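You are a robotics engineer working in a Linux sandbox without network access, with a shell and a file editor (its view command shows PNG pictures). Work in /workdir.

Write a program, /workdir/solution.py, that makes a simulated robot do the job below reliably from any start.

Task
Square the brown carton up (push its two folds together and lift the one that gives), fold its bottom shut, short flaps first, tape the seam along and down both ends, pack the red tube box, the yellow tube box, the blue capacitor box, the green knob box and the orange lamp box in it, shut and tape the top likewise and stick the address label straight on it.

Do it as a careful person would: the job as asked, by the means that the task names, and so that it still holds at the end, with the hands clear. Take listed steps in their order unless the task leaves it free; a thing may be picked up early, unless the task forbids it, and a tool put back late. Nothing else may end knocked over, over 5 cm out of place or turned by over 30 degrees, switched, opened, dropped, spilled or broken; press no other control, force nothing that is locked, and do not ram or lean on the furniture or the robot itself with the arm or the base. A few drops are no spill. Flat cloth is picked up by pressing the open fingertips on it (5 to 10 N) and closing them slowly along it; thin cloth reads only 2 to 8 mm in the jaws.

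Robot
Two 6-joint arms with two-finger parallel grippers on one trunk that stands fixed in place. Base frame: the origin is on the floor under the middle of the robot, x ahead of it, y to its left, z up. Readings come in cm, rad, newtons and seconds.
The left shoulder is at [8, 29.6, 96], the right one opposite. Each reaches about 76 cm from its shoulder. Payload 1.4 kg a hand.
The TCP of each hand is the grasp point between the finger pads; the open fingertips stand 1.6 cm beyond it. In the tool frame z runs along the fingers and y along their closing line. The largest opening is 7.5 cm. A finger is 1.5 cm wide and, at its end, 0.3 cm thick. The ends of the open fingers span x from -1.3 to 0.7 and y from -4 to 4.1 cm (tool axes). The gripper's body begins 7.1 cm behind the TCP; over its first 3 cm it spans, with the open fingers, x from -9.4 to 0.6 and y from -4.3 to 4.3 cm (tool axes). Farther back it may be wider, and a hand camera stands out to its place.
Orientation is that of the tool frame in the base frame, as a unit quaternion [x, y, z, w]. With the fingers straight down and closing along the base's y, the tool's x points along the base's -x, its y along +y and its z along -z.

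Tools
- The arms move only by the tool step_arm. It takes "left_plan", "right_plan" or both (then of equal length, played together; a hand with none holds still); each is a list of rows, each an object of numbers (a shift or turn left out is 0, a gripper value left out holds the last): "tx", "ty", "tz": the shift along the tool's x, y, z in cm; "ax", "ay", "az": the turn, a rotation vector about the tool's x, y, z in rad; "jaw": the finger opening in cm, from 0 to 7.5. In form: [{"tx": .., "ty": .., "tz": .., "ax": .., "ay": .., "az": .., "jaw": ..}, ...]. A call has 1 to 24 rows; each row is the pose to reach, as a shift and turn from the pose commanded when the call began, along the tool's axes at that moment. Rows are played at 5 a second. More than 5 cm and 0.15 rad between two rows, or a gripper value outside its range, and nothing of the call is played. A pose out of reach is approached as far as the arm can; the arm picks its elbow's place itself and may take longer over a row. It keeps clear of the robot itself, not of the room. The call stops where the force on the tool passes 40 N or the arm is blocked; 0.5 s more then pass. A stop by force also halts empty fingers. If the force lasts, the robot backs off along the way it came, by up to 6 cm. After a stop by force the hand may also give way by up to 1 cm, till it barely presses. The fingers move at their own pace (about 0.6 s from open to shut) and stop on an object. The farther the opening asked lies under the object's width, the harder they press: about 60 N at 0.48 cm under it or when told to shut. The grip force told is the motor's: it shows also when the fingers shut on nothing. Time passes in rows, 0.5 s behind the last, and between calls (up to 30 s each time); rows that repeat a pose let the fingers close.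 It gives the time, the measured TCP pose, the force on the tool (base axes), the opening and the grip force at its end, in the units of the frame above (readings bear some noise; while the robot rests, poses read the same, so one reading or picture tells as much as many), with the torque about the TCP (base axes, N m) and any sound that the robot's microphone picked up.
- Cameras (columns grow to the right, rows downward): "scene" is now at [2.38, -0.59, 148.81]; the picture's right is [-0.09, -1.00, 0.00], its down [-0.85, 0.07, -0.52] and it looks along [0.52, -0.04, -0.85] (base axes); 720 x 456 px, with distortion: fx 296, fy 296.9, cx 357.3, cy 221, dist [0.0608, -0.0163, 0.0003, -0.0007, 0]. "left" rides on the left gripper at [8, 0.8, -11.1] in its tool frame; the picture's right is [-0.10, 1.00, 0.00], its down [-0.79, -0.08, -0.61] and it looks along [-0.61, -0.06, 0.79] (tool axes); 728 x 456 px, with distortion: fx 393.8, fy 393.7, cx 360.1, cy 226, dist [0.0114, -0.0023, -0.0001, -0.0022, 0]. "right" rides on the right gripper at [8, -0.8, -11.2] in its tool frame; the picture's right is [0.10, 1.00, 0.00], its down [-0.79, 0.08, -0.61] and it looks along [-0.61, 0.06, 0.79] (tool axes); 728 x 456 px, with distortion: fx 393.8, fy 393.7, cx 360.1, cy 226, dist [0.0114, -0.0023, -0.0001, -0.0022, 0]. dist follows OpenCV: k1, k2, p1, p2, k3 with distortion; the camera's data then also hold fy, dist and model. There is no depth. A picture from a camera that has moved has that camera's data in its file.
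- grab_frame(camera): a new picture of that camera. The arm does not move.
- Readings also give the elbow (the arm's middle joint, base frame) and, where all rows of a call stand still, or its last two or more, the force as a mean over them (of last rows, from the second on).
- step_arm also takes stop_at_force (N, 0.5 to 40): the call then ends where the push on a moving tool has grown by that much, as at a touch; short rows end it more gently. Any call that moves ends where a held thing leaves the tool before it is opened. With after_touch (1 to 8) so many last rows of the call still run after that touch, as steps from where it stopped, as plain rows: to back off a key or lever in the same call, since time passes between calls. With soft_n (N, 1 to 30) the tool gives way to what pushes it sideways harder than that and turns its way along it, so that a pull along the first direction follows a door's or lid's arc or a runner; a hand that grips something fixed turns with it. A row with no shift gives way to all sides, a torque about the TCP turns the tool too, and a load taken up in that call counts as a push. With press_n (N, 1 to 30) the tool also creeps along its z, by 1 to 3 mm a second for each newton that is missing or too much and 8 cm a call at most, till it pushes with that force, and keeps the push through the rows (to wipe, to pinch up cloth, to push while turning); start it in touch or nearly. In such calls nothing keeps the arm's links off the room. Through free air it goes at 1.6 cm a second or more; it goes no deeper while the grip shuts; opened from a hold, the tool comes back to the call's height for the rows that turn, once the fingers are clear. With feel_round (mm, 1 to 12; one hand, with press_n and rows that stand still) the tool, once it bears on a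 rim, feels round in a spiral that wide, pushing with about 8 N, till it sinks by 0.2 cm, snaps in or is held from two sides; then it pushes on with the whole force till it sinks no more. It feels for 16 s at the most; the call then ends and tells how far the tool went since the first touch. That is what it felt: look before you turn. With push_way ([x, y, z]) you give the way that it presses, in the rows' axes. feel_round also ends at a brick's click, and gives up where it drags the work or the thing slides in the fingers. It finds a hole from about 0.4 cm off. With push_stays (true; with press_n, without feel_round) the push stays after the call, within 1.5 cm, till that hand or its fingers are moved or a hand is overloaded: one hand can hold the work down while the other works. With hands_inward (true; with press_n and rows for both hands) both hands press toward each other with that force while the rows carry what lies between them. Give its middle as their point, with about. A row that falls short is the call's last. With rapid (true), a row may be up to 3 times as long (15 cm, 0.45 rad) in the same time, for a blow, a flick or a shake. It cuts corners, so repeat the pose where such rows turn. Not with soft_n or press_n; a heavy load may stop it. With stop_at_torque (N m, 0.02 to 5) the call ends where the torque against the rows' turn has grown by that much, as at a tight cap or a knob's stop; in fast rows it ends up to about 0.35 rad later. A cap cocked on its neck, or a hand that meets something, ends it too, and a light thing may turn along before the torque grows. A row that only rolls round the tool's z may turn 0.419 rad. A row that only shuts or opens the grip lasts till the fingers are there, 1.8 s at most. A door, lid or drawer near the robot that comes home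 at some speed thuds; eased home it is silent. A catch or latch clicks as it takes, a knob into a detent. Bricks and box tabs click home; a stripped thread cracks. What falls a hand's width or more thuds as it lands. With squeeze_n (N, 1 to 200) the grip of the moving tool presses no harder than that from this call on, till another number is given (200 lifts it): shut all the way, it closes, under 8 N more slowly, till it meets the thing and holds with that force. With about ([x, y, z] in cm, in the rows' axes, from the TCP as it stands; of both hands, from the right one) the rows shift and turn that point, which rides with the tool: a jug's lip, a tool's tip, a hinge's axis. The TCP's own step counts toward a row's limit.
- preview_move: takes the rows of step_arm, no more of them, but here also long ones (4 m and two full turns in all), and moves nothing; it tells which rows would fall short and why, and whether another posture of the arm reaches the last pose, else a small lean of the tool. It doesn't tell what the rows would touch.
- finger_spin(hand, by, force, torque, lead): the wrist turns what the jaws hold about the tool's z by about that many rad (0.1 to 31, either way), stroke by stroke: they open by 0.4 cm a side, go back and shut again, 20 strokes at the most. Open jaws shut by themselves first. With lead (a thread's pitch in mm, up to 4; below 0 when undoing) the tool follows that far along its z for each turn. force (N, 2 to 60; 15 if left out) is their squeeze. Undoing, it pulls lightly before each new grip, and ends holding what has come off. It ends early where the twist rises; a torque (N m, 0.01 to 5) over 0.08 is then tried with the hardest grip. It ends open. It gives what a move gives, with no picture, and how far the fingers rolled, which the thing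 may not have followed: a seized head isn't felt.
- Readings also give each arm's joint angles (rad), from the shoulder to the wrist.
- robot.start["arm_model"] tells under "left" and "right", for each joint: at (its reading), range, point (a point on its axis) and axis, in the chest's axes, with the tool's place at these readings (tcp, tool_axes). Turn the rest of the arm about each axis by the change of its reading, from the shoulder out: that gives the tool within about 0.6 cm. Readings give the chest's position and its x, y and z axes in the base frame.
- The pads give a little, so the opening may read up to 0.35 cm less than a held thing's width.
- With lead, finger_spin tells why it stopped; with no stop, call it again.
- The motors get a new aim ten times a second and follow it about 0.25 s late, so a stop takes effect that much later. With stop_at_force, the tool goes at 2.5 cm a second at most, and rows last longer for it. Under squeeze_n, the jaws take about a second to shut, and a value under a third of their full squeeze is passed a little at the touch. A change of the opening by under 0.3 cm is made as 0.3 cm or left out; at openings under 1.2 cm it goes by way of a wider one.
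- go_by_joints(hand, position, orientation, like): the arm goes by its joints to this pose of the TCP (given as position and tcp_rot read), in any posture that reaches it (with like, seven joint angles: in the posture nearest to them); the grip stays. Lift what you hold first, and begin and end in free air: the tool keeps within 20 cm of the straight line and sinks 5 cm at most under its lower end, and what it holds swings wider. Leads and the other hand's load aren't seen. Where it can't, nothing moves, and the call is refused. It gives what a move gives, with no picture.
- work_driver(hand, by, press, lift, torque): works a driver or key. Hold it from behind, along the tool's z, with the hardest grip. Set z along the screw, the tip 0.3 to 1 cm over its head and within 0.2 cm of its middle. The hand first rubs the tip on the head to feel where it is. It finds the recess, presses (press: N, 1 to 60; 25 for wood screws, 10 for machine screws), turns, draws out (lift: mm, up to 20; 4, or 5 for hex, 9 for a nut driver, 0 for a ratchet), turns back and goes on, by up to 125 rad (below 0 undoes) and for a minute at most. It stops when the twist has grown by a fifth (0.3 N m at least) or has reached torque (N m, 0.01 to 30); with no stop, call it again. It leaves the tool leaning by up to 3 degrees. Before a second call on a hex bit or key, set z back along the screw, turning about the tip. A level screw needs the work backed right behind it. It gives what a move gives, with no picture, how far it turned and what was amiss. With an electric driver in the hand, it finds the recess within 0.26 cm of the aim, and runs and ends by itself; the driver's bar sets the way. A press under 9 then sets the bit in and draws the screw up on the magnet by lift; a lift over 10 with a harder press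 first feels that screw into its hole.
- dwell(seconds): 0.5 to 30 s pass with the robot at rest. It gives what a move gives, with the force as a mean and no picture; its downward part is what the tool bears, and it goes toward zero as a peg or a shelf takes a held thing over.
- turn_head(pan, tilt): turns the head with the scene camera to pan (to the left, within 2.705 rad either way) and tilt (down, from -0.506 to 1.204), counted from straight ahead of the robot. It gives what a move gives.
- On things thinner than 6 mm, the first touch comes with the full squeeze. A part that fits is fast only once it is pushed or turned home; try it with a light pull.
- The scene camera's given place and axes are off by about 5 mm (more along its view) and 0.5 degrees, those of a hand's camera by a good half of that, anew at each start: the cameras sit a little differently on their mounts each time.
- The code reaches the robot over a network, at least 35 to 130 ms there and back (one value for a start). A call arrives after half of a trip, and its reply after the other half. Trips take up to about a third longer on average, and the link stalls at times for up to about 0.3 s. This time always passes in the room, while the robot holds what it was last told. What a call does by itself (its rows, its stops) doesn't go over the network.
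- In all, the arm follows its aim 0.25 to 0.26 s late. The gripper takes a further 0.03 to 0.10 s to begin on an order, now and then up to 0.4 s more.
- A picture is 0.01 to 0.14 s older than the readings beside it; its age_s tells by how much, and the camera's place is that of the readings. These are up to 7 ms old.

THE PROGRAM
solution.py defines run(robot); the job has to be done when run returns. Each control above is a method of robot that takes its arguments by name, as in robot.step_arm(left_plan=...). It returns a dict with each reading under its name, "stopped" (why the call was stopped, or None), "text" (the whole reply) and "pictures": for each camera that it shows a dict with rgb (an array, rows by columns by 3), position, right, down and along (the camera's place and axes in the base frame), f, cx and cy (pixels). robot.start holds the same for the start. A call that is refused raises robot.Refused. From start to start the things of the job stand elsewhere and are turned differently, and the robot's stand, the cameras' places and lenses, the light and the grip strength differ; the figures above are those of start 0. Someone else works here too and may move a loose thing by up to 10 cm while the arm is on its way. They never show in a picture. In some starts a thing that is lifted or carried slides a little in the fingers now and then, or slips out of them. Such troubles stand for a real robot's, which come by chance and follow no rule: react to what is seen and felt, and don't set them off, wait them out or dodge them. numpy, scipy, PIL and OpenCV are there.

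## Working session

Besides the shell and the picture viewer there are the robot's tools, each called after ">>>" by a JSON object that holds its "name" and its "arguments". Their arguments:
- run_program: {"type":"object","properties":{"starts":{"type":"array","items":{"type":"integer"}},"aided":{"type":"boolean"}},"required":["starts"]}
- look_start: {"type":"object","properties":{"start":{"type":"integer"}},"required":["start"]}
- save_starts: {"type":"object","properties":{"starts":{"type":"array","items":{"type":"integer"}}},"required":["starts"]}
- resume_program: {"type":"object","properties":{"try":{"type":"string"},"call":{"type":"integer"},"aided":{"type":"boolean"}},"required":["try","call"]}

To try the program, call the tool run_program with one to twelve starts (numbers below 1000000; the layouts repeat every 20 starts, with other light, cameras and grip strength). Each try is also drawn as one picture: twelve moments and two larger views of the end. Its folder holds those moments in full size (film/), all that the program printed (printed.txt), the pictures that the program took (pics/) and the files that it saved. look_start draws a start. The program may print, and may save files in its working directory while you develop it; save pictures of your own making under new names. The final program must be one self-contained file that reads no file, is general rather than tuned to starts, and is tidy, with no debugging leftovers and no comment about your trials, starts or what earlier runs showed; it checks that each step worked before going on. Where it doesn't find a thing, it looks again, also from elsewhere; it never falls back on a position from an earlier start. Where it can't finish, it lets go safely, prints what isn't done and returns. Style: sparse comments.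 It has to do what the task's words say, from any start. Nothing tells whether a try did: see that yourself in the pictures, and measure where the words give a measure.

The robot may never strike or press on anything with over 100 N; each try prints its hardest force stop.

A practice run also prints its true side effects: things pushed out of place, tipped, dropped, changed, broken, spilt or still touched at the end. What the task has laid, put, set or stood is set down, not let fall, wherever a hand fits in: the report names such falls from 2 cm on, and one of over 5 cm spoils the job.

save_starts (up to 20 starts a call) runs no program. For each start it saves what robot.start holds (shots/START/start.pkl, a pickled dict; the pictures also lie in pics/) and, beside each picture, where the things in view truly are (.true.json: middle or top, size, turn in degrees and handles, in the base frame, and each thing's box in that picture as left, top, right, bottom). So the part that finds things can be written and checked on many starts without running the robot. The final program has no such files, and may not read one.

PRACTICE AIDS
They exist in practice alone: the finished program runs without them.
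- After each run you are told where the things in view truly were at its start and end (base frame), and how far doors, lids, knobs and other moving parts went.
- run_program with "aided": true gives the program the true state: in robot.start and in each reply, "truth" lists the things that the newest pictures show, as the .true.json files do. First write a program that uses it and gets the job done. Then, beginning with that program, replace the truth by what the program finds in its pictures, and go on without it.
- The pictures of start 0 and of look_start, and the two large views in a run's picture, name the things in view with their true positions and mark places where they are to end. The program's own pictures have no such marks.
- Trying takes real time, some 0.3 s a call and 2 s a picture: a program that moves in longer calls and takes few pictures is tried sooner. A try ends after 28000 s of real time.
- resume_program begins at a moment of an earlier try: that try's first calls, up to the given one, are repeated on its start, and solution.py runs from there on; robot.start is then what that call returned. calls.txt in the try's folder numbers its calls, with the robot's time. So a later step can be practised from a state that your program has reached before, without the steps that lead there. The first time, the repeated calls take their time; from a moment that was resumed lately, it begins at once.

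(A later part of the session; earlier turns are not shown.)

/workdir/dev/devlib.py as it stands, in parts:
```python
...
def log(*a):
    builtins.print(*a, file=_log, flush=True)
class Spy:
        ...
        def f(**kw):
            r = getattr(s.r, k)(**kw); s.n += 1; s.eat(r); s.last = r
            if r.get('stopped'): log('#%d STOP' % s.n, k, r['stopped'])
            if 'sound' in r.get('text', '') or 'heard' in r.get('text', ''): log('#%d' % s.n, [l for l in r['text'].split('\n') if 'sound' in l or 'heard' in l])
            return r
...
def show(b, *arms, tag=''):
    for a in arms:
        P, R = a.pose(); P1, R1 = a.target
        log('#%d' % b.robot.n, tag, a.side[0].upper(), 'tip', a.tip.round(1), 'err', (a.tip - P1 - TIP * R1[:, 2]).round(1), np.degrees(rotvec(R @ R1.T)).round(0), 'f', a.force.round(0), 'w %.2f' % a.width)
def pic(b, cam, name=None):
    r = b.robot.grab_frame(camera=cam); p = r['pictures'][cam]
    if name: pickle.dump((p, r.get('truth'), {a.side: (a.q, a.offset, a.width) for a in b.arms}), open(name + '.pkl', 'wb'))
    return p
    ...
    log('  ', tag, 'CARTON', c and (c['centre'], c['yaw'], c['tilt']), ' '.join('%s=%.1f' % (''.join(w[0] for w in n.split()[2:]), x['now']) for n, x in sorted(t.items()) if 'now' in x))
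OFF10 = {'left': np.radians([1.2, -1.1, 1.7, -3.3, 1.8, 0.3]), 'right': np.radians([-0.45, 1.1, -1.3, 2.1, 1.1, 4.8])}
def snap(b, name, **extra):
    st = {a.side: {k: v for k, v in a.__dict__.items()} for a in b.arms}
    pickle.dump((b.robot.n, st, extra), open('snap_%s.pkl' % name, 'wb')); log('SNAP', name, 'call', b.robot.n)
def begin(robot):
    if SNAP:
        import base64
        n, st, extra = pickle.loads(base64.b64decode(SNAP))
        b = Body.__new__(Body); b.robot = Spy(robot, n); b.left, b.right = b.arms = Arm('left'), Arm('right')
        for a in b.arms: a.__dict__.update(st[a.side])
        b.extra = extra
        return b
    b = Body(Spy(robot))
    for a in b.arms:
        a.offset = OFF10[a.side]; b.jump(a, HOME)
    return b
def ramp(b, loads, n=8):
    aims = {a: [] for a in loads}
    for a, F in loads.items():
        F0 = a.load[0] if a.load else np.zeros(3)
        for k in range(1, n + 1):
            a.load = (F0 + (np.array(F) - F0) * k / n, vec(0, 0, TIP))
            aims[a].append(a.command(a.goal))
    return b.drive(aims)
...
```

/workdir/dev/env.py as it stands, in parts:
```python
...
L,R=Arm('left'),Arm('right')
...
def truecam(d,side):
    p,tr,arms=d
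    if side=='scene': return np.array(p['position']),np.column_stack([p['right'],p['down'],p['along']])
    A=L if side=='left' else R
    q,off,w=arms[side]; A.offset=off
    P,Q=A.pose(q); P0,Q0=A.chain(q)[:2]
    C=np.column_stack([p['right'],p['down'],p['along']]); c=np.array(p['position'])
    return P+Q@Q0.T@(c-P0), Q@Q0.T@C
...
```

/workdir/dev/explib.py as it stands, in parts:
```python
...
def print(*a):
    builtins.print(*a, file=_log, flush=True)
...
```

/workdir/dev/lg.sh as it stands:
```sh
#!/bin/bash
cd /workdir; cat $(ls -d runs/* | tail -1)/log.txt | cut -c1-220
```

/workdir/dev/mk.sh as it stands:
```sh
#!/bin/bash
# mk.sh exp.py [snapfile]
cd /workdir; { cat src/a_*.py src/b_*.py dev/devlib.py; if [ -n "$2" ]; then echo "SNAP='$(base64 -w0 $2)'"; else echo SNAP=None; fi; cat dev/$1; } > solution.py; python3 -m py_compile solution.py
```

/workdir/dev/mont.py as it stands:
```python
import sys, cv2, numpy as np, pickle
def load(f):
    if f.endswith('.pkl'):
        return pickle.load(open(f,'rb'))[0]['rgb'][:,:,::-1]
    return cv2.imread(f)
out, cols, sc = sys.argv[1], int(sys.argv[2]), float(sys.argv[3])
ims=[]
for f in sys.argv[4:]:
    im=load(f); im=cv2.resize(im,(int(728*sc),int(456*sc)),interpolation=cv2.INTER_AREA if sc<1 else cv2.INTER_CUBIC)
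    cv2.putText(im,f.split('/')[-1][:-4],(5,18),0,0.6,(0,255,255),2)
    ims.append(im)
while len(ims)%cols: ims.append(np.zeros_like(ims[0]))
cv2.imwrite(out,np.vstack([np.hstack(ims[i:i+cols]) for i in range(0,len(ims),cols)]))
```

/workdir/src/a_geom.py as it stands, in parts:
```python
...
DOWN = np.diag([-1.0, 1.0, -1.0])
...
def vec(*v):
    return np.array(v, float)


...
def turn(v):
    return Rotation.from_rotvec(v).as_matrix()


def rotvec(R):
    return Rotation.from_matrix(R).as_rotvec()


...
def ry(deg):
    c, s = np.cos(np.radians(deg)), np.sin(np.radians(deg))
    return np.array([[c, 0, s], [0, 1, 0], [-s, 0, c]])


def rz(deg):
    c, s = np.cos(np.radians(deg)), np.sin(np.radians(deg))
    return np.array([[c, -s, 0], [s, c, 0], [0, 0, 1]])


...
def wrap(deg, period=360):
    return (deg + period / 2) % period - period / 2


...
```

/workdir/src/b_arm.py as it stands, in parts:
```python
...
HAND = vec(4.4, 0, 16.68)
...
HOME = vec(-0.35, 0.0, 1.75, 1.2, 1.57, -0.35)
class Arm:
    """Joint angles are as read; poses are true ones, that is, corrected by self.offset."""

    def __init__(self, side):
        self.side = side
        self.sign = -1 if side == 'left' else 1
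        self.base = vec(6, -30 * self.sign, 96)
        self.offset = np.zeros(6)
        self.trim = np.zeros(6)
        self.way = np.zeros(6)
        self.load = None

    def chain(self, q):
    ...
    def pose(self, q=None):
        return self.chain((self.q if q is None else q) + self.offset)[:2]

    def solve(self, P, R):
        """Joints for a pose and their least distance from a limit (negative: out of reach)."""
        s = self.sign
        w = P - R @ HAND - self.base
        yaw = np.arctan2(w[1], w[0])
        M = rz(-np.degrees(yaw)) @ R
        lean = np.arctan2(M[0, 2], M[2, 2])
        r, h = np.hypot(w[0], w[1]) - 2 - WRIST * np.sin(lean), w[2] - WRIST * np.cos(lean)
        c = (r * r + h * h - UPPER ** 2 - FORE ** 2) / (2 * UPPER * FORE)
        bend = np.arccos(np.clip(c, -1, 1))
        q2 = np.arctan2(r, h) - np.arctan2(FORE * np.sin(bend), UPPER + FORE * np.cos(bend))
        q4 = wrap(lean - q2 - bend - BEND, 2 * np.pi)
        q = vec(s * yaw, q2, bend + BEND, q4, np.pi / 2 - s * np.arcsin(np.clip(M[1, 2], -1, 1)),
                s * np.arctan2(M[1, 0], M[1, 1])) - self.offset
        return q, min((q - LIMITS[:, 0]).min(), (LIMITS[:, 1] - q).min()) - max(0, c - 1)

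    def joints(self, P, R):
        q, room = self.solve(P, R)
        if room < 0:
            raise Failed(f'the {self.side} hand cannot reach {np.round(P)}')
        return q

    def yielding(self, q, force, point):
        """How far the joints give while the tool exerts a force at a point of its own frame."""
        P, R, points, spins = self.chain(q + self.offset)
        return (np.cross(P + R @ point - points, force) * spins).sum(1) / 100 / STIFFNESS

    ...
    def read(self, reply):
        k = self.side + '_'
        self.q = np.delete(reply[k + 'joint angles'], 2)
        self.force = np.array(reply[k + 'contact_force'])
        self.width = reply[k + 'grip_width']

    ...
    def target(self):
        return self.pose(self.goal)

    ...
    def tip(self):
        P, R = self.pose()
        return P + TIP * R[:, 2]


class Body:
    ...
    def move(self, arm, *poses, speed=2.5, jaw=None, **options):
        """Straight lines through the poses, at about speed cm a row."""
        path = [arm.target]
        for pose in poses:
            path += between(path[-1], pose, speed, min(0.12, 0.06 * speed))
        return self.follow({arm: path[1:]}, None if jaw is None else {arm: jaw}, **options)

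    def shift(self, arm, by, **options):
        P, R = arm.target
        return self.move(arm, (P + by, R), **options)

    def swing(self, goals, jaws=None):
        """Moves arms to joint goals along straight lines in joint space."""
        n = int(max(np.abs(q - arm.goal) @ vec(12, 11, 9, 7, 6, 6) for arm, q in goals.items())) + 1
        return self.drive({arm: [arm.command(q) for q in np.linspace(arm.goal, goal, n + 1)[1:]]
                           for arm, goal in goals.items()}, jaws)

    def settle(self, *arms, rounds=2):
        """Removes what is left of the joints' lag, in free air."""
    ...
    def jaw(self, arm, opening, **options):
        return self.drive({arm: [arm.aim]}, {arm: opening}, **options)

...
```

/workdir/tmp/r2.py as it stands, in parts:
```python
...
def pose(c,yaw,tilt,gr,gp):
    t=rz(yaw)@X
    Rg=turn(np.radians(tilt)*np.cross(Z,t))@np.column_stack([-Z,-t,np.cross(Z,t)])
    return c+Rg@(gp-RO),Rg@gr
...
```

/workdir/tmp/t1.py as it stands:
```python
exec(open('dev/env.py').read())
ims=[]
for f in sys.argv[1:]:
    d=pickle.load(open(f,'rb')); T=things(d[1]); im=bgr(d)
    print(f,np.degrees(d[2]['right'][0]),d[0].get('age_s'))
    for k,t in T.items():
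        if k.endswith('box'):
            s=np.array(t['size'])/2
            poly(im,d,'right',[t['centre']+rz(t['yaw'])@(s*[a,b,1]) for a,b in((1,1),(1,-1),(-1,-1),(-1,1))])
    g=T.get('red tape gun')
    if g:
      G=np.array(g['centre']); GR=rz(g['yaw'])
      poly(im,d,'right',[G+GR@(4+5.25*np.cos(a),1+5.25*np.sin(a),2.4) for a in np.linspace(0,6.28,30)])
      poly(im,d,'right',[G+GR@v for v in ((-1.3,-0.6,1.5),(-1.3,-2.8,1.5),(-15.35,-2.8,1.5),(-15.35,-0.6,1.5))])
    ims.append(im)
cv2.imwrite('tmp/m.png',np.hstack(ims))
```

```bash
cd /workdir; cat > tmp/t2.py <<'E'
exec(open('dev/env.py').read())
rec=pickle.load(open('runs/018_start10/rec.pkl','rb'))
def gt(A,q):
    P,Q,pts,axs=A.chain(q)
    coms=[(1,(pts[1]+pts[2])/2,1.4),(2,(pts[2]+pts[3])/2,1.0),(3,(pts[3]+pts[4])/2,.45),(4,pts[5],.35),(5,P-11*Q[:,2]-2*Q[:,0],.75)]
    t=np.zeros(6)
    for k,c,m in coms:
        for i in range(k+1): t[i]+=np.dot(np.cross(c-pts[i],[0,0,-9.81*m]),axs[i])/100
    return t
for A in (R,L):
    D=[r for r in rec if r[0]==A.side and r[6] and r[5]>3]
    G=[gt(A,r[3]) for r in D]
    way=[np.zeros(6)]
    for a,c in zip(D,D[1:]):
        d=c[3]-a[3]; way.append(np.where(np.abs(d)>0.04,np.sign(d),way[-1]))
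    def res(w,mode,raw=False):
        out=[]
        for r,g,wy in zip(D,G,way):
            dq=w[:6].copy()
            if 'g' in mode: dq+=w[18:24]*g
            if 'b' in mode: dq+=w[24:30]*np.tanh(g/0.1)
            if 'd' in mode: dq+=w[30:36]*wy
            if 's' in mode: dq+=w[36:42]*(r[3]-HOME)
            P,Q=A.chain(r[3]+dq)[:2]
            p=P+Q@w[6:9]; Qb=Q@turn(w[9:12])@DOWN.T
            if 'w' in mode: p=p+w[12:15]
            if 'r' in mode: p=p+np.cross(w[15:18],p-[45,0,80]); Qb=turn(w[15:18])@Qb
            t=r[6]
            tl=np.degrees(np.arccos(np.clip(Qb[2,2],-1,1)))
            yw=np.degrees(np.arctan2(Qb[1,1],Qb[0,1]))
            out.append(np.r_[t['centre']-p,(t['tilt']-tl),wrap(t['yaw']-yw,180)*np.hypot(Qb[1,1],Qb[0,1])])
        out=np.array(out)
        if raw: return out
        pr=np.r_[[1/.1]*6,[1/5]*3,[1/.1]*3,[1/3]*3,[1/.05]*3,[1/.01]*3,[1/.05]*3,[1/.02]*12,[1/.03]*6]
        return np.r_[(out/[.1,.1,.1,.4,.4]).ravel(),w*pr]
    print(A.side,len(D))
    for mode in ('','w','wr','wg','wb','wd','ws','wgb','wgbd','wrgbds'):
        r=least_squares(res,np.zeros(42),args=(mode,),loss='soft_l1'); w=r.x; o=res(w,mode,True)
        print(mode.ljust(7),'cost %.0f'%r.cost,'rms',o.std(0),'off',np.degrees(w[:6]).round(1),'w',w[12:15].round(1),'p',w[6:9].round(1))
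        if len(mode)>2: print('     r',np.degrees(w[15:18]).round(1),'g',np.degrees(w[18:24]).round(2),'b',np.degrees(w[24:30]).round(2),'d',np.degrees(w[30:36]).round(2),'s',(w[36:]*100).round(1))
E
python3 tmp/t2.py
```

```text
right 84
        cost 647 rms [0.26 0.33 0.38 1.54 0.4 ] off [-0.2  1.8 -2.4  3.1  0.8  2.8] w [0. 0. 0.] p [-0.2  0.2  1.5]
w       cost 574 rms [0.16 0.26 0.42 1.57 0.39] off [ 0.2  0.2 -1.5  3.4  0.8  2.9] w [ 0.6 -0.2 -0.6] p [-0.2  0.1  1.4]
wr      cost 560 rms [0.16 0.24 0.43 1.6  0.36] off [ 1.6  1.3 -1.2  3.3  0.9  3. ] w [ 1.8 -1.   0.3] p [-0.2  0.1  1.4]
wg      cost 499 rms [0.15 0.23 0.36 1.58 0.4 ] off [ 0.1 -2.4 -0.5  2.4  0.5  2.9] w [ 0.8 -0.2 -0.3] p [-0.1  0.1  1.7]
wb      cost 572 rms [0.17 0.26 0.42 1.57 0.39] off [ 0.2  0.2 -1.5  3.5  0.8  2.9] w [ 0.7 -0.2 -0.6] p [-0.3  0.1  1.4]
wd      cost 549 rms [0.18 0.27 0.37 1.61 0.38] off [ 0.2  0.5 -1.6  3.4  0.7  2.9] w [ 0.6 -0.2 -0.6] p [-0.2  0.1  1.4]
ws      cost 493 rms [0.14 0.23 0.34 1.63 0.41] off [ 0.2 -0.6 -1.   3.2  0.5  2.9] w [ 0.8 -0.3 -0.6] p [-0.2  0.1  1.6]
wgb     cost 497 rms [0.15 0.23 0.36 1.55 0.4 ] off [ 0.1 -2.3 -0.6  2.5  0.5  2.9] w [ 0.8 -0.2 -0.3] p [-0.1  0.1  1.7]
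     r [-0. -0. -0.] g [ 0.    0.24  0.06  0.44  2.82 -2.28] b [ 0.   -0.08 -0.02 -0.11 -0.32  0.38] d [0. 0. 0. 0. 0. 0.] s [0. 0. 0. 0. 0. 0.]
wgbd    cost 471 rms [0.15 0.22 0.32 1.59 0.38] off [ 0.2 -2.  -0.4  2.6  0.6  2.9] w [ 0.9 -0.2 -0.3] p [-0.1  0.1  1.6]
     r [ 0. -0.  0.] g [ 0.    0.23  0.02  0.55  2.74 -1.76] b [-0.   -0.08 -0.02 -0.22 -0.28  0.39] d [ 0.02 -0.25 -0.01  0.11  0.11  0.09] s [0. 0. 0. 0. 0. 0.]
wrgbds  cost 434 rms [0.16 0.2  0.3  1.52 0.38] off [-0.1 -0.5 -2.2  3.   0.7  3. ] w [0.8 0.1 0.2] p [-0.1  0.1  1.7]
     r [ 0.3 -0.8  0.4] g [-0.    0.11  0.3   0.59  5.67 -1.88] b [ 0.   -0.02 -0.08 -0.3  -0.43  0.46] d [-0.   -0.16 -0.05  0.11  0.09  0.05] s [-0.1  1.6  1.3  0.2  1.   0.1]
left 82
        cost 786 rms [0.31 0.34 0.58 1.17 0.48] off [ 1.6 -1.8  1.  -1.4  2.9  0.1] w [0. 0. 0.] p [0.6 0.1 1.5]
w       cost 477 rms [0.19 0.21 0.36 1.25 0.32] off [ 0.5  0.4 -1.7 -1.6  2.4 -0.4] w [-1.4 -0.4 -0.2] p [0.5 0.  1.5]
wr      cost 449 rms [0.18 0.19 0.34 1.27 0.37] off [ 2.5  1.3 -1.3 -1.7  2.2 -0.3] w [0.2 1.  0.5] p [0.5 0.  1.5]
wg      cost 422 rms [0.16 0.15 0.32 1.35 0.34] off [ 0.6 -1.5 -0.6 -2.4  2.4 -0.3] w [-1.2 -0.4 -0. ] p [0.6 0.  1.7]
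wb      cost 477 rms [0.2  0.21 0.36 1.25 0.32] off [ 0.5  0.4 -1.6 -1.6  2.4 -0.4] w [-1.4 -0.4 -0.2] p [0.5 0.  1.5]
wd      cost 460 rms [0.17 0.2  0.35 1.26 0.32] off [ 0.5  0.6 -1.8 -1.6  2.5 -0.4] w [-1.5 -0.4 -0.3] p [ 0.5 -0.   1.5]
ws      cost 427 rms [0.16 0.16 0.32 1.33 0.35] off [ 0.9  0.4 -1.9 -1.5  2.6 -0.4] w [-1.5 -0.3 -0.3] p [0.5 0.  1.6]
wgb     cost 421 rms [0.16 0.16 0.32 1.34 0.34] off [ 0.5 -1.4 -0.7 -2.4  2.4 -0.4] w [-1.3 -0.4 -0.1] p [0.6 0.  1.7]
     r [ 0. -0.  0.] g [-0.    0.14  0.04  0.42  2.71  1.57] b [ 0.   -0.06 -0.03 -0.07 -0.27 -0.23] d [0. 0. 0. 0. 0. 0.] s [0. 0. 0. 0. 0. 0.]
wgbd    cost 391 rms [0.13 0.15 0.31 1.34 0.32] off [ 0.6 -1.4 -1.2 -2.6  2.5 -0.3] w [-1.3 -0.4 -0. ] p [0.6 0.  1.7]
     r [ 0. -0. -0.] g [-0.    0.17  0.13  0.48  2.91  0.72] b [-0.   -0.05 -0.05  0.01 -0.26 -0.11] d [-0.09 -0.18 -0.01  0.26  0.16  0.07] s [0. 0. 0. 0. 0. 0.]
wrgbds  cost 362 rms [0.13 0.13 0.29 1.23 0.35] off [ 1.2  1.6 -3.  -2.2  2.6 -0.3] w [-1.2 -0.3  0.9] p [0.6 0.  1.7]
     r [-0.3 -1.1  0.1] g [ 0.   -0.04  0.31  0.8   4.65  0.16] b [-0.    0.06 -0.11 -0.1  -0.35  0.2 ] d [-0.09 -0.14  0.    0.23  0.12  0.05] s [-0.9  2.2  0.9  0.7  0.8  0.3]
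```

```bash
cd /workdir; python3 - <<'E'
s=open('tmp/t2.py').read()
s=s.replace("""            p=P+Q@w[6:9]; Qb=Q@turn(w[9:12])@DOWN.T""","""            sl=S[len(out)]
            p=P+Q@(w[6:9]+[sl[0],0,sl[1]]); Qb=Q@turn(w[9:12])@ry(sl[2]*5)@DOWN.T""")
s=s.replace("        out=[]\n","        out=[]; S=np.vstack([np.zeros(3),np.cumsum(w[42:].reshape(-1,3),0)]); S=np.repeat(S,3,0)\n")
s=s.replace("[1/.03]*6]","[1/.03]*6,[1/.04]*(len(w)-42)]").replace("np.zeros(42)","np.zeros(42+3*28)").replace("(w[36:]*100)","(w[36:42]*100)")
s=s.replace("('','w','wr','wg','wb','wd','ws','wgb','wgbd','wrgbds')","('','w','wg','wgb','wgbd','wrgbds')")
s+="    print(np.cumsum(w[42:].reshape(-1,3),0).T.round(1))\n"
open('tmp/t2.py','w').write(s)
E
time timeout 550 python3 tmp/t2.py
```

```text
right 84
        cost 352 rms [0.18 0.23 0.12 0.68 0.4 ] off [-0.2  1.3 -1.2  1.8  0.6 10.7] w [-0. -0. -0.] p [-0.3 -0.4  1. ]
w       cost 261 rms [0.1  0.11 0.13 0.69 0.39] off [ 0.2 -0.  -0.2  2.1  0.7  6.4] w [ 0.7 -0.3 -0.3] p [-0.4 -0.1  0.9]
wg      cost 228 rms [0.08 0.11 0.11 0.63 0.38] off [ 0.3 -1.4  0.1  1.6  0.7  8. ] w [ 0.8 -0.3 -0.2] p [-0.4 -0.2  1.1]
wgb     cost 227 rms [0.08 0.11 0.1  0.63 0.38] off [ 0.2 -1.4  0.1  1.6  0.7  8. ] w [ 0.8 -0.3 -0.2] p [-0.4 -0.2  1.1]
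     r [ 0. -0. -0.] g [ 0.    0.11  0.08  0.56  0.75 -1.31] b [-0.   -0.05  0.   -0.13  0.09  0.22] d [-0. -0. -0.  0. -0.  0.] s [ 0. -0. -0. -0.  0. -0.]
wgbd    cost 224 rms [0.08 0.11 0.1  0.63 0.38] off [ 0.3 -1.3  0.3  1.6  0.7  8.4] w [ 0.8 -0.3 -0.2] p [-0.4 -0.3  1.1]
     r [ 0.  0. -0.] g [ 0.    0.11  0.02  0.58  0.95 -1.22] b [ 0.   -0.05  0.01 -0.12  0.06  0.24] d [-0.02 -0.03 -0.03  0.09  0.07  0.07] s [ 0.  0.  0. -0. -0. -0.]
wrgbds  cost 202 rms [0.07 0.09 0.09 0.61 0.34] off [ 1.3 -0.1  0.1  1.4  0.8  5.9] w [ 1.7 -0.9  0.6] p [-0.4 -0.1  1. ]
     r [ 0.2 -1.1 -1. ] g [-0.    0.05  0.11  0.59  0.76 -1.13] b [ 0.   -0.    0.01 -0.1   0.03  0.25] d [-0.03 -0.03 -0.01  0.09  0.07  0.05] s [ 0.1  0.6  0.1  0.1 -0.4  0.1]
[[ 0.   0.   0.1  0.2  0.2  0.2  0.2  0.2  0.2  0.2  0.2  0.2  0.2  0.2  0.2  0.2  0.2  0.3  0.5  0.5  0.5  0.4  0.4  0.4  0.4  0.4  0.4  0.4]
 [ 0.   0.   0.1  0.2  0.2  0.2  0.2  0.2  0.2  0.2  0.2  0.2  0.3  0.3  0.6  0.7  0.7  0.7  0.9  0.9  1.   1.   1.1  1.1  1.3  1.3  1.3  1.3]
 [ 0.   0.   0.1  0.2  0.2  0.2  0.2  0.2  0.2  0.1  0.1  0.1  0.1  0.1  0.   0.   0.   0.1  0.2  0.2  0.1 -0.1 -0.2 -0.8 -1.  -1.  -1.1 -1.1]]
left 82
        cost 489 rms [0.21 0.31 0.31 0.39 0.41] off [ 1.4 -2.   2.5 -3.1  2.4  7.5] w [-0. -0.  0.] p [0.3 0.8 0.5]
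w       cost 170 rms [0.12 0.09 0.11 0.35 0.32] off [ 0.4  0.  -0.6 -2.4  2.1 -1.3] w [-1.3 -0.4 -0.1] p [ 0.2 -0.1  0.9]
wg      cost 152 rms [0.11 0.08 0.09 0.33 0.32] off [ 0.4 -0.9 -0.4 -2.8  2.1 -1.3] w [-1.2 -0.4 -0.1] p [ 0.2 -0.   1.1]
wgb     cost 151 rms [0.11 0.08 0.09 0.32 0.31] off [ 0.5 -0.9 -0.3 -2.8  2.1 -1.2] w [-1.2 -0.4 -0. ] p [ 0.2 -0.   1.1]
     r [ 0. -0. -0.] g [0.   0.06 0.07 0.29 0.22 1.22] b [ 0.   -0.04 -0.01  0.05  0.22 -0.23] d [ 0.  0.  0. -0. -0.  0.] s [-0.  0.  0.  0. -0.  0.]
wgbd    cost 129 rms [0.08 0.07 0.08 0.31 0.3 ] off [ 0.4 -0.6 -0.7 -3.   2.1 -0.8] w [-1.3 -0.3  0. ] p [ 0.3 -0.   1.1]
     r [-0.  0. -0.] g [-0.    0.06  0.12  0.37  0.05  0.43] b [-0.   -0.03 -0.03  0.07  0.24 -0.14] d [-0.12 -0.07 -0.01  0.13  0.05  0.07] s [-0. -0.  0.  0.  0. -0.]
wrgbds  cost 118 rms [0.08 0.06 0.08 0.32 0.3 ] off [ 0.9  0.2 -0.7 -3.   2.1 -0.8] w [-1.  -0.1  0.6] p [0.3 0.  1.1]
     r [-0.2 -0.7  0.3] g [-0.    0.07  0.06  0.49  0.01  0.58] b [-0.    0.01 -0.03  0.07  0.13 -0.06] d [-0.12 -0.07 -0.    0.14  0.07  0.05] s [-0.3 -0.4  0.2  0.2 -0.3  0.2]
[[ 0.   0.   0.1  0.1  0.1  0.1  0.1  0.2  0.2  0.2  0.2  0.3  0.3  0.3  0.3  0.3  0.4  0.4  0.4  0.4  0.4  0.4  0.4  0.4  0.4  0.4  0.4  0.4]
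 [ 0.   0.   0.1  0.2  0.2  0.2  0.2  0.2  0.3  0.4  0.4  0.4  0.4  0.4  0.4  0.5  0.7  0.7  0.9  1.   1.   1.   1.   1.   1.   1.1  1.1  1.1]
 [-0.  -0.  -0.1 -0.2 -0.2 -0.2 -0.2 -0.2 -0.2 -0.2 -0.2 -0.2 -0.3 -0.3 -0.3 -0.3 -0.4 -0.8 -0.9 -0.9 -0.9 -1.  -1.  -1.  -1.  -1.  -1.  -1. ]]
real	2m50.209s
user	3m15.999s
sys	0m0.094s
```

```bash
cd /workdir; cat > tmp/t3.py <<'E'
exec(open('dev/env.py').read())
out=pickle.load(open('dev/cal.pkl','rb'))
def gt(A,q):
    P,Q,pts,axs=A.chain(q)
    coms=[(1,(pts[1]+pts[2])/2,1.4),(2,(pts[2]+pts[3])/2,1.0),(3,(pts[3]+pts[4])/2,.45),(4,pts[5],.35),(5,P-11*Q[:,2]-2*Q[:,0],.75)]
    t=np.zeros(6)
    for k,c,m in coms:
        for i in range(k+1): t[i]+=np.dot(np.cross(c-pts[i],[0,0,-9.81*m]),axs[i])/100
    return t
for A in (R,L):
    D=[(i,o) for i,st in enumerate((10,30,50)) for o in out[st] if o[0]==A.side and o[6]>25 and o[7]<1.6]
    Ws=[np.linalg.cholesky(np.linalg.inv(o[8]*16+np.diag([.01]*3+[1e-5]*3))).T for i,o in D]
    G=[gt(A,o[2]) for i,o in D]
    F=[A.chain(o[2]) for i,o in D]
    J=[np.vstack([np.cross(f[3],f[0]-f[2]).T,f[3].T]) for f in F]
    for mode in ('','w','wg'):
      def res(w,raw=False):
        r=[];rr=[]
        for (i,o),W,g,j in zip(D,Ws,G,J):
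            dq=w[:6]+('g' in mode)*np.radians([0,.07,.07,.45,.45,.45])*g
            tw=j@dq; Q=o[4]
            if 'w' in mode: tw[:3]+=w[6:9]
            m=w[9+6*i:15+6*i]
            pred=np.r_[tw[:3]+np.cross(tw[3:],o[10]-o[3])+Q@m[:3],tw[3:]+Q@m[3:]]
            e=o[5]-pred; r.append(W@e); rr.append(np.r_[e[:3]+np.cross(e[3:],o[3]-o[10]),np.degrees(e[3:])])
        if raw: return np.array(rr)
        return np.r_[np.concatenate(r),w*np.r_[[1/.01]*3,[1/.05]*3,[1/2]*3,([1/.2]*3+[1/.004]*3)*3]]
      r=least_squares(res,np.zeros(27),loss='soft_l1'); w=r.x
      print(A.side,mode.ljust(3),'cost %.0f'%r.cost,np.median(np.abs(res(w,True)),0),'off',np.degrees(w[:6]),'w',w[6:9])
      if mode=='wg': print(w[9:].reshape(3,6)*[1,1,1,57,57,57])
E
python3 tmp/t3.py
```

```text
right     cost 204 [0.32 0.33 0.19 0.31 0.61 0.45] off [-0.42  0.83 -1.06  2.08  0.71  4.77] w [0. 0. 0.]
right w   cost 131 [0.23 0.21 0.15 0.29 0.43 0.53] off [0.94 0.66 0.51 1.13 0.77 5.96] w [ 1.22 -0.82  0.3 ]
right wg  cost 132 [0.24 0.2  0.14 0.28 0.5  0.53] off [ 0.91 -0.51  0.51  1.32  0.78  5.95] w [ 1.42 -0.73  0.1 ]
[[ 0.23  0.03 -0.44  0.17  0.08  0.01]
 [-0.    0.09  0.09  0.3  -0.2   0.12]
 [ 0.01  0.04 -0.25  0.19 -0.1  -0.19]]
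left     cost 203 [0.38 0.23 0.25 0.32 0.59 0.49] off [ 1.18 -0.97  1.61 -3.35  1.8   0.34] w [-0. -0.  0.]
left w   cost 167 [0.3  0.26 0.27 0.28 0.38 0.48] off [ 0.02 -0.42 -0.13 -2.44  1.82 -0.69] w [-1.34 -0.46 -0.21]
left wg  cost 165 [0.31 0.24 0.27 0.27 0.34 0.5 ] off [-0.03 -1.87 -0.01 -2.33  1.85 -0.72] w [-1.21 -0.63 -0.52]
[[-0.05 -0.12 -0.22  0.06  0.05  0.17]
 [-0.33  0.2   0.31  0.03 -0.14 -0.09]
 [-0.28 -0.04  0.16 -0.15 -0.44 -0.06]]
```

```bash
cd /workdir; python3 - <<'E'
s=open('src/b_arm.py').read()
s=s.replace('''    """Joint angles are as read; poses are true ones, that is, corrected by self.offset."""''','''    """Joint angles are as read; poses are true ones, that is, corrected by offset and bias."""''')
s=s.replace("        self.offset = np.zeros(6)\n","        self.offset, self.bias = np.zeros(6), np.zeros(3)\n")
s=s.replace("""        return self.chain((self.q if q is None else q) + self.offset)[:2]""","""        P, R = self.chain((self.q if q is None else q) + self.offset)[:2]
        return P + self.bias, R""")
s=s.replace("w = P - R @ HAND - self.base","w = P - R @ HAND - self.base - self.bias")
s=s.replace("""        n = int(max(np.abs(q - arm.goal)""","""        for arm in goals:
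            arm.trim = np.zeros(6)
        n = int(max(np.abs(q - arm.goal)""")
open('src/b_arm.py','w').write(s)
s=open('dev/devlib.py').read()
s=s.replace("OFF10 = {'left': np.radians([1.2, -1.1, 1.7, -3.3, 1.8, 0.3]), 'right': np.radians([-0.45, 1.1, -1.3, 2.1, 1.1, 4.8])}",
"OFF10 = {'left': np.radians([0.3, 0, -0.4, -2.4, 2.0, -0.7]), 'right': np.radians([0.25, 0, -0.2, 2.0, 0.7, 5.8])}\nBIAS10 = {'left': vec(-1.3, -0.42, -0.1), 'right': vec(0.7, -0.32, -0.25)}")
s=s.replace("        for a in b.arms: a.__dict__.update(st[a.side])\n","        for a in b.arms:\n            a.__dict__.update(st[a.side])\n            if 'bias' not in st[a.side]: a.offset, a.bias = OFF10[a.side], BIAS10[a.side]\n")
s=s.replace("a.offset = OFF10[a.side]; b.jump","a.offset, a.bias = OFF10[a.side], BIAS10[a.side]; b.jump")
s=s.replace("(a.q, a.offset, a.width)","(a.q, (a.offset, a.bias), a.width)")
open('dev/devlib.py','w').write(s)
s=open('dev/env.py').read()
s=s.replace("A.offset=off","A.offset,A.bias=off if len(off)==2 else (OFF10[side],BIAS10[side])")
s+="OFF10 = {'left': np.radians([0.3, 0, -0.4, -2.4, 2.0, -0.7]), 'right': np.radians([0.25, 0, -0.2, 2.0, 0.7, 5.8])}\nBIAS10 = {'left': vec(-1.3, -0.42, -0.1), 'right': vec(0.7, -0.32, -0.25)}\n"
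open('dev/env.py','w').write(s)
E
python3 tmp/t1.py runs/016_start10/g0.pkl runs/017_start10/g0.pkl
```

```text
runs/016_start10/g0.pkl [-26.3   34.78 117.63  -8.08  66.41 -33.98] 0.033
runs/017_start10/g0.pkl [-36.73  49.5   69.1   62.62  69.79  70.82] 0.035
```

View /workdir/tmp/m.png

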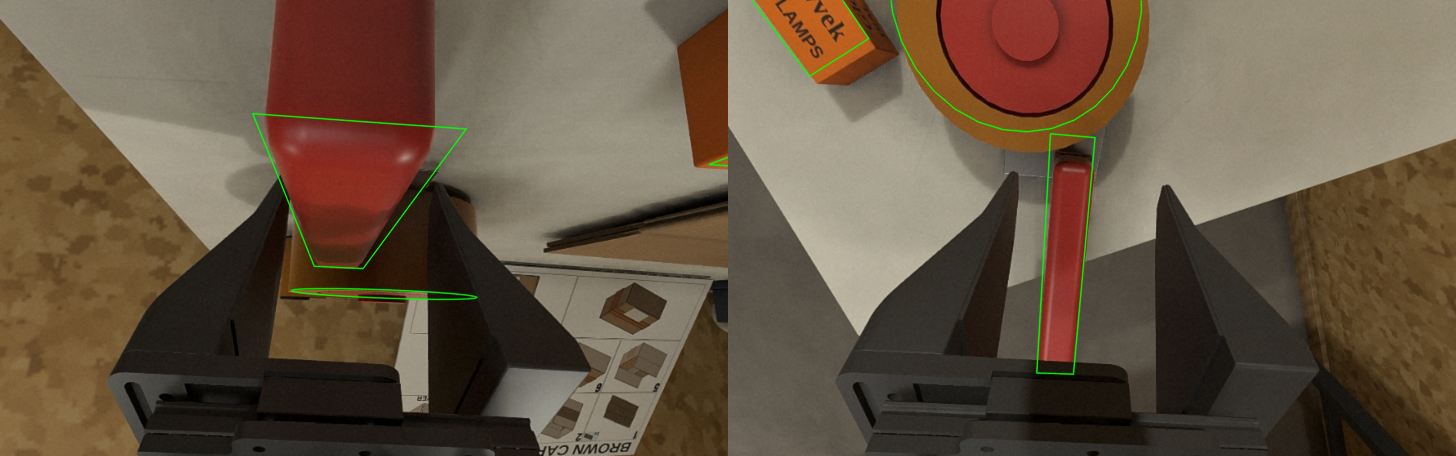

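```bash
cd /workdir; cat > dev/e14.py <<'E'
RO = vec(14.15, -5.05, 0)
gp, gr = vec(-4.2, -1.7, -0.5), ry(-20) @ rz(180) @ DOWN
def gpose(c, tilt, yaw=135):
    t = rz(yaw) @ X
    Rg = turn(np.radians(tilt) * np.cross(Z, t)) @ np.column_stack([-Z, -t, np.cross(Z, t)])
    return c + Rg @ (gp - RO), Rg @ gr
def rep(b, tag):
    R = b.right; P, Q = R.pose(); Rg = Q @ gr.T
    log('#%d' % b.robot.n, tag, 'roller', (P + Rg @ (RO - gp)).round(1), 'rot', np.degrees(rotvec(Q @ R.target[1].T)).round(0), 'f', R.force.round(0), 'w', R.width)
def run(robot):
    b = begin(robot); L, R = b.arms
    t = rz(135) @ X; S = vec(54, -24, 0)
    if 'gun' not in b.extra:
        G0, GR = vec(53.4, -43.3, 76.9), rz(10)
        g1, r1 = vec(-6.3, -1.7, 0), ry(-20) @ DOWN
        P, Q = G0 + GR @ g1, GR @ r1
        b.swing({R: R.joints(P - 8 * Q[:, 2], Q), L: L.joints(*tip([56, 2, 84], rz(-80) @ ry(-35) @ DOWN))}, {R: 5.5})
        b.move(R, (P, Q), speed=1); b.jaw(R, 0)
        b.move(L, tip([56, 2, 74.6], L.target[1]), speed=1); ramp(b, {L: [0, 0, -8]})
        R.load = (vec(0, 0, 4), r1.T @ (vec(3, 0, 0) - g1))
        G1, GR1 = vec(47, -43, 76.9), rz(65)
        b.move(R, (P + 6 * Z, Q), (G1 + GR1 @ g1 + 6 * Z, GR1 @ r1), (G1 + GR1 @ g1, GR1 @ r1), speed=1.5); R.load = None
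        b.shift(R, vec(0, 0, -0.2)); b.jaw(R, 5.5); b.shift(R, vec(0, 0, 9))
        P, Q = G1 + GR1 @ gp, GR1 @ gr
        b.swing({R: R.joints(P + 8 * Z, Q)}); pic(b, 'right', 'g0'); g = b.robot.seen.get('red tape gun'); log(g)
        P, Q = g['centre'] + rz(g['yaw']) @ gp, rz(g['yaw']) @ gr
        b.move(R, (P + 4 * Z, Q), speed=1); b.settle(R); b.move(R, (P, Q), speed=1); show(b, R); b.jaw(R, 0); show(b, R); pic(b, 'right', 'g1'); log(b.robot.seen.get('red tape gun'))
        R.load = (vec(0, 0, 4), gr.T @ (vec(3, 0, 0) - gp))
        b.shift(R, vec(0, 0, 7), speed=1.5); b.shift(R, vec(-10, 2, 10))
        b.swing({R: R.joints(*gpose(S + 84 * Z, 15))}); show(b, R); b.settle(R, rounds=3); show(b, R); log('trim', np.degrees(R.trim), 'unit', np.degrees(R.yielding(R.q, *R.load)))
        pic(b, 'right', 'g3'); log(b.robot.seen.get('red tape gun')); pic(b, 'scene', 's3'); rep(b, 'up'); pic(b, 'left', 'l3')
        snap(b, 'gun', gun=1)
    for z in (78, 77, 76, 75, 74):
        b.move(R, gpose(S + z * Z, 15), speed=0.5); rep(b, 'z%d' % z)
    pic(b, 'left', 'l4'); log(b.robot.seen.get('red tape gun'))
    for d in (3, 6, 9, 12):
        b.move(R, gpose(S + d * t + 74 * Z, 15), speed=0.7); rep(b, 'd%d' % d)
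    pic(b, 'left', 'l5'); pic(b, 'scene', 's5'); log(list(b.robot.seen))
    snap(b, 'laid', gun=1)
    for a in (0, -15, -30):
        b.move(R, gpose(S + 12 * t + 75 * Z, a), speed=1); rep(b, 't%d' % a)
    pic(b, 'left', 'l6')
    for k in range(1, 6):
        b.move(R, gpose(S + (12 + 0.7 * k) * t + (75.5 + 1.2 * k) * Z, -30), speed=0.5); rep(b, 'lift%d' % k); pic(b, 'left', 'u%d' % k)
    pic(b, 'scene', 's7')
E
dev/mk.sh e14.py runs/011_start10/snap_clear.pkl; python3 - <<'E'
exec(open('/workdir/dev/env.py').read())
print(L.solve(*tip([56, 2, 74.6], rz(-80) @ ry(-35) @ DOWN)))
E
```

```text
(array([ 0.41,  1.18,  0.92,  0.67,  1.07, -0.89]), np.float64(0.47273580373343854))
```

>>> {"name": "resume_program", "arguments": {"try": "011_start10", "call": 13, "aided": true}}

```text
start 10: the program ran to its end; ended at 106 s after 55 calls; force stops 0; side effects: order carton left top is still touched; order gun is still touched; picture: runs/019_start10/film.png
truly, at the start (base frame, cm): brown carton middle [49.0, -0.7, 74.2], turned -90.0 degrees; red tube box middle [36.5, 17.1, 76.0], turned -71.0 degrees; brown carton inside top [44.5, -0.7, 82.8], turned -90.0 degrees; yellow tube box middle [49.8, 18.7, 76.0], turned -156.0 degrees; blue capacitor box middle [56.7, 34.2, 75.5], turned 75.0 degrees; green knob box middle [59.4, 24.4, 75.6], turned -100.0 degrees; orange lamp box middle [38.5, -36.7, 75.5], turned -170.0 degrees; address label middle [68.5, 20.8, 81.5], turned -90.0 degrees; brown carton back bottom flap middle [39.6, -17.7, 75.2], turned to 0.0 degrees (shut 90.0, open 0.0); brown carton front bottom flap middle [39.6, -0.7, 74.2], turned to 0.0 degrees (shut 90.0, open 0.0); brown carton left bottom flap middle [40.0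, 2.8, 74.9], turned to 0.0 degrees (shut 90.0, open 0.0); brown carton back wall middle [49.0, -17.7, 75.2], turned to 178.0 degrees (shut 90.0, open 0.0); brown carton left wall middle [49.0, 2.8, 74.9], turned to 2.0 degrees (shut 90.0, open 0.0); brown carton back top flap middle [58.4, -17.7, 75.2], turned to 0.0 degrees (shut 90.0, open 0.0); brown carton left top flap middle [58.0, 2.8, 74.9], turned to 0.0 degrees (shut 90.0, open 0.0); brown carton front top flap middle [58.4, -0.7, 74.2], turned to 0.0 degrees (shut 90.0, open 0.0)
truly, at the end (base frame, cm): red tube box middle [36.6, 27.8, 76.0], turned -92.0 degrees; brown carton inside top [42.8, 1.3, 82.8], turned -90.0 degrees; yellow tube box middle [52.5, 25.0, 76.0], turned -161.0 degrees; blue capacitor box middle [56.7, 34.2, 75.5], turned 75.0 degrees; green knob box middle [59.4, 24.4, 75.6], turned -100.0 degrees; orange lamp box middle [38.5, -36.7, 75.5], turned -170.0 degrees; brown carton left top flap middle [56.2, 4.9, 74.8], turned to 0.4 degrees (shut 90.0, open 0.0); brown carton front top flap middle [56.6, 1.4, 74.2], turned to -0.0 degrees (shut 90.0, open 0.0); red tape gun middle [51.2, -21.3, 90.9], turned 133.0 degrees; brown carton left wall middle [47.2, 4.8, 74.9], turned to 2.0 degrees (shut 90.0, open 0.0); brown carton left bottom flap middle [38.2, 4.8, 74.9], turned to 0.0 degrees (shut 90.0, open 0.0); brown carton back top flap middle [56.7, -15.6, 75.1], turned to 0.4 degrees (shut 90.0, open 0.0); brown carton front bottom flap middle [37.9, 1.3, 74.2], turned to 0.0 degrees (shut 90.0, open 0.0); brown carton back wall middle [47.3, -15.7, 75.2], turned to 178.0 degrees (shut 90.0, open 0.0); label feeder middle [73.4, 20.8, 77.7], turned -90.0 degrees; brown carton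 back bottom flap middle [37.9, -15.7, 75.2], turned to 0.0 degrees (shut 90.0, open 0.0)
truly, parts that move: brown carton back bottom flap turns from 90 (shut) to 0 (open) degrees: 0 at the start, 0 to 0 on the way, 0 at the end; brown carton front bottom flap turns from 90 (shut) to 0 (open) degrees: 0 at the start, 0 to 0 on the way, 0 at the end; brown carton left bottom flap turns from 90 (shut) to 0 (open) degrees: 0 at the start, 0 to 0 on the way, 0 at the end; brown carton back wall turns from 90 (shut) to 0 (open) degrees: 178 at the start, 178 to 178 on the way, 178 at the end; brown carton left wall turns from 90 (shut) to 0 (open) degrees: 2 at the start, 2 to 2 on the way, 2 at the end; brown carton back top flap turns from 90 (shut) to 0 (open) degrees: 0 at the start, 0 to 0.4 on the way, 0.4 at the end; brown carton left top flap turns from 90 (shut) to 0 (open) degrees: 0 at the start, 0 to 0.4 on the way, 0.4 at the end; brown carton front top flap turns from 90 (shut) to 0 (open) degrees: 0 at the start, 0 to 0 on the way, -0 at the end
```

```bash
cd /workdir; dev/lg.sh; D=$(ls -d runs/* | tail -1); python3 dev/mont.py tmp/m.png 3 0.7 $D/{g1,l3,l4,l5,l6,u1,u3,u5,s7}.pkl
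```

```text
{'name': 'red tape gun', 'centre': [47.2, -42.8, 76.9], 'size': [30.7, 12.5, 5.8], 'yaw': 66.0, 'tilt': 0, 'foot_top_z': [74.0, 79.8], 'handles': [[44.9, -52.0, 76.9]]}
#29  R tip [ 47.4 -46.8  75. ] err [0.1 0.1 0.1] [ 0.  0. -1.] f [ 0. -1.  2.] w 5.48
#30  R tip [ 47.5 -46.8  75. ] err [0.3 0.  0.1] [ 0. -0. -1.] f [ 2. -2.  3.] w 2.18
{'name': 'red tape gun', 'centre': [47.4, -42.8, 76.9], 'size': [30.7, 12.5, 5.8], 'yaw': 65.0, 'tilt': 0, 'foot_top_z': [74.0, 79.8], 'handles': [[45.1, -52.0, 76.9]]}
#35  R tip [ 54.5 -21.4 102.1] err [0.  0.2 0. ] [0. 0. 0.] f [10. -1. -2.] w 2.18
#38  R tip [ 54.4 -21.7 101.8] err [-0.1 -0.1 -0.3] [-0. -0.  0.] f [ 1.  2. -9.] w 2.18
trim [-0.09 -0.21  0.59 -0.86 -0.01  0.  ] unit [ 0.   -1.34 -1.28 -4.74 -0.53 -1.05]
{'name': 'red tape gun', 'centre': [54.7, -24.7, 98.5], 'size': [30.7, 12.5, 5.8], 'yaw': -43.0, 'tilt': 91, 'foot_top_z': [82.0, 115.0], 'handles': [[51.8, -21.8, 107.1]]}
#40 up roller [ 54.1 -24.2  83.7] rot [-0. -0.  0.] f [ 1.  2. -9.] w 2.18
SNAP gun call 41
#42 z78 roller [ 54.  -24.1  78. ] rot [-0. -0.  1.] f [0. 0. 0.] w 2.18
#43 z77 roller [ 53.9 -24.1  76.9] rot [-0. -0.  1.] f [ 0.  2. -0.] w 2.18
#44 z76 roller [ 54.7 -24.2  76.6] rot [-0. -2.  1.] f [ 1. -0.  1.] w 2.18
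#45 z75 roller [ 55.7 -24.1  76.5] rot [-0. -3.  1.] f [-0.  1.  2.] w 2.18
#46 z74 roller [ 56.8 -24.2  76.6] rot [-0. -6.  1.] f [1. 1. 3.] w 2.18
{'name': 'red tape gun', 'centre': [56.1, -24.6, 91.6], 'size': [30.7, 12.5, 5.8], 'yaw': -32.0, 'tilt': 94, 'foot_top_z': [74.9, 108.3], 'handles': [[52.3, -21.8, 99.8]]}
#48 d3 roller [ 54.9 -22.1  76.6] rot [-0. -6. -0.] f [ 7. -1. -2.] w 2.18
#49 d6 roller [ 52.8 -19.8  76.7] rot [ 0. -6. -0.] f [ 7. -1. -4.] w 2.18
#50 d9 roller [ 50.6 -17.6  76.7] rot [ 0. -6. -1.] f [ 8.  0. -2.] w 2.18
#51 d12 roller [ 48.5 -15.1  76.6] rot [ 1. -6. -1.] f [ 6. -0. -3.] w 2.18
['red tube box', 'brown carton inside', 'yellow tube box', 'blue capacitor box', 'green knob box', 'orange lamp box', 'address label', 'brown carton left top flap', 'brown carton front top flap', 'red tape gun', 'brown c
SNAP laid call 53
#54 t0 roller [ 47.8 -15.3  76.6] rot [ 1. -4. -0.] f [-8. -1. -2.] w 2.18
#55 t-15 roller [ 46.8 -15.1  76.5] rot [ 1. -3.  0.] f [-7. -0. -0.] w 2.18
#56 t-30 roller [ 45.2 -14.9  76.5] rot [2. 0. 0.] f [-7.  2.  0.] w 2.18
#58 lift1 roller [ 44.7 -14.7  76.8] rot [ 1.  2. -1.] f [ 8. -1. -8.] w 2.18
#60 lift2 roller [ 44.3 -14.4  77.9] rot [ 0.  1. -1.] f [ 8. -2. -7.] w 2.18
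#62 lift3 roller [ 43.9 -14.   78.9] rot [ 0.  1. -0.] f [ 9. -3. -7.] w 2.18
#64 lift4 roller [ 43.6 -13.6  80.2] rot [ 0.  0. -0.] f [ 9. -3. -5.] w 2.18
#66 lift5 roller [ 43.  -13.   81.3] rot [ 0.  0. -1.] f [ 9. -2. -6.] w 2.18
```

View /workdir/tmp/m.png

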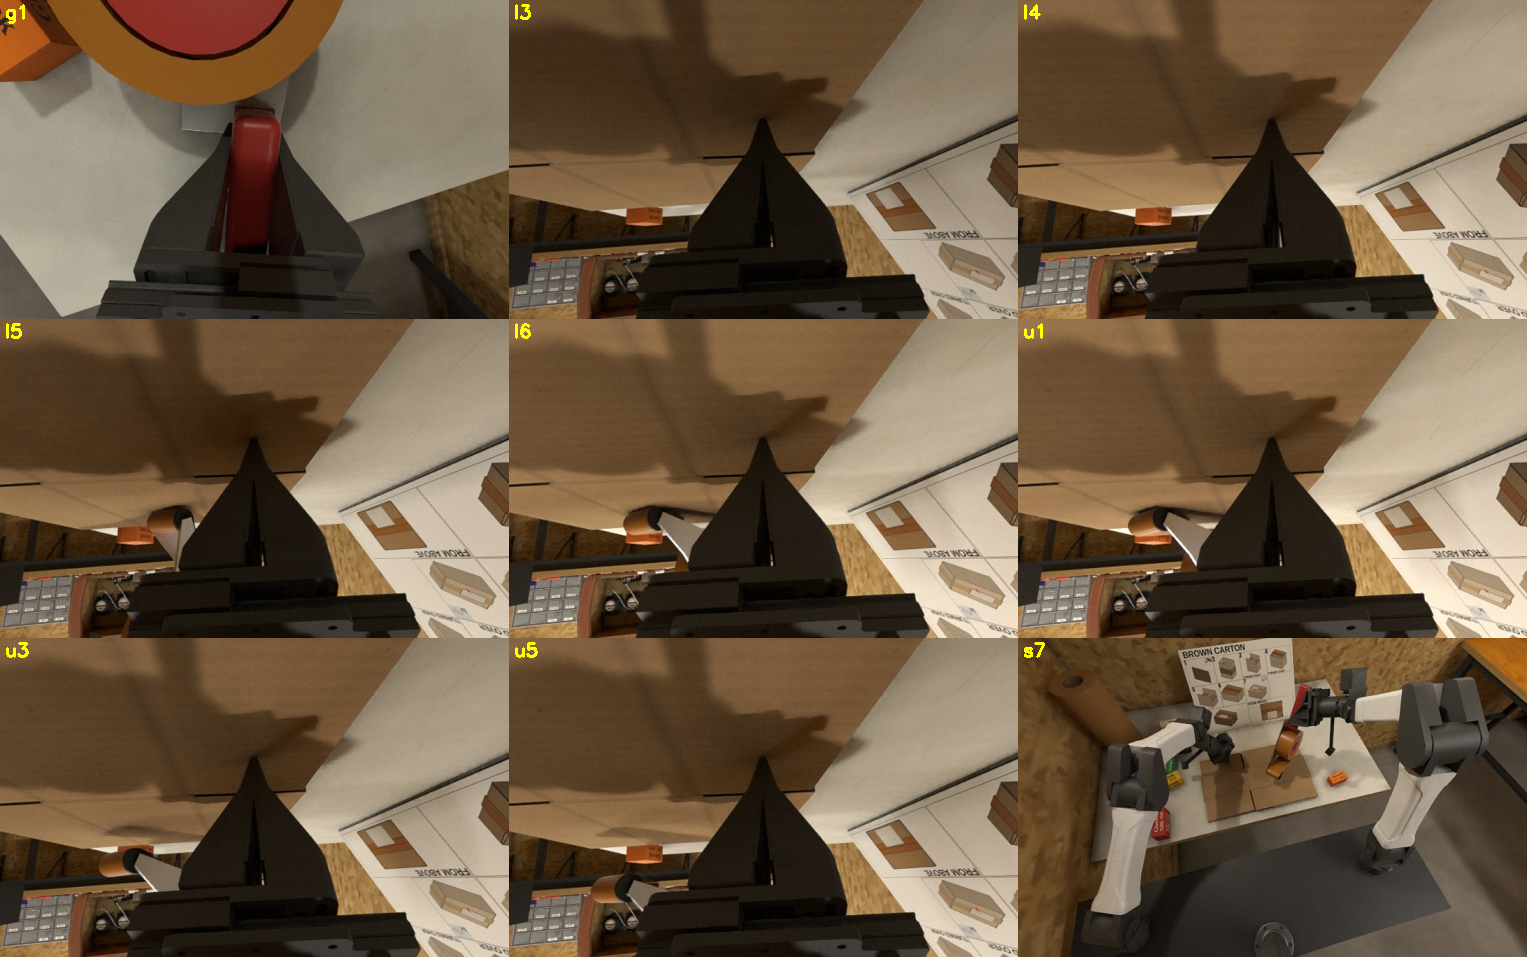

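```bash
cd /workdir; cat > dev/crop.py <<'E'
import sys, cv2, numpy as np, pickle
def load(f):
    return pickle.load(open(f,'rb'))[0]['rgb'][:,:,::-1] if f.endswith('.pkl') else cv2.imread(f)
cols=int(sys.argv[1]); sc=float(sys.argv[2]); x0,y0,x1,y1=map(int,sys.argv[3].split(',')); ims=[]
for f in sys.argv[4:]:
    im=load(f)[y0:y1,x0:x1]
    if sc<0: im=im[::-1,::-1]
    im=cv2.resize(im,None,fx=abs(sc),fy=abs(sc),interpolation=cv2.INTER_CUBIC if abs(sc)>1 else cv2.INTER_AREA)
    im=(255*(im/255.)**0.75).astype(np.uint8)
    cv2.putText(im,f.split('/')[-1][:-4],(5,18),0,0.6,(0,255,255),2); ims.append(im)
while len(ims)%cols: ims.append(np.zeros_like(ims[0]))
cv2.imwrite('/workdir/tmp/m.png',np.vstack([np.hstack(ims[i:i+cols]) for i in range(0,len(ims),cols)]))
E
D=runs/019_start10; python3 dev/crop.py 3 -2.4 100,230,300,400 $D/{l5,l6,u5}.pkl; cp tmp/m.png tmp/m1.png; python3 dev/crop.py 3 3 260,80,420,260 $D/{s3,s5,s7}.pkl; python3 -c "
import cv2,numpy as np
a=cv2.imread('tmp/m1.png');b=cv2.imread('tmp/m.png');cv2.imwrite('tmp/m.png',np.vstack([a,b]))"; ls tmp | head -50
```

```text
a.png
b.png
f10left.png
f10right.png
f30left.png
f30right.png
f50left.png
f50right.png
m.png
m0.png
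m1.png
m12.png
m18.png
m6.png
r1.py
r2.py
t1.py
t2.py
t3.py
v1.py
v2.py
```

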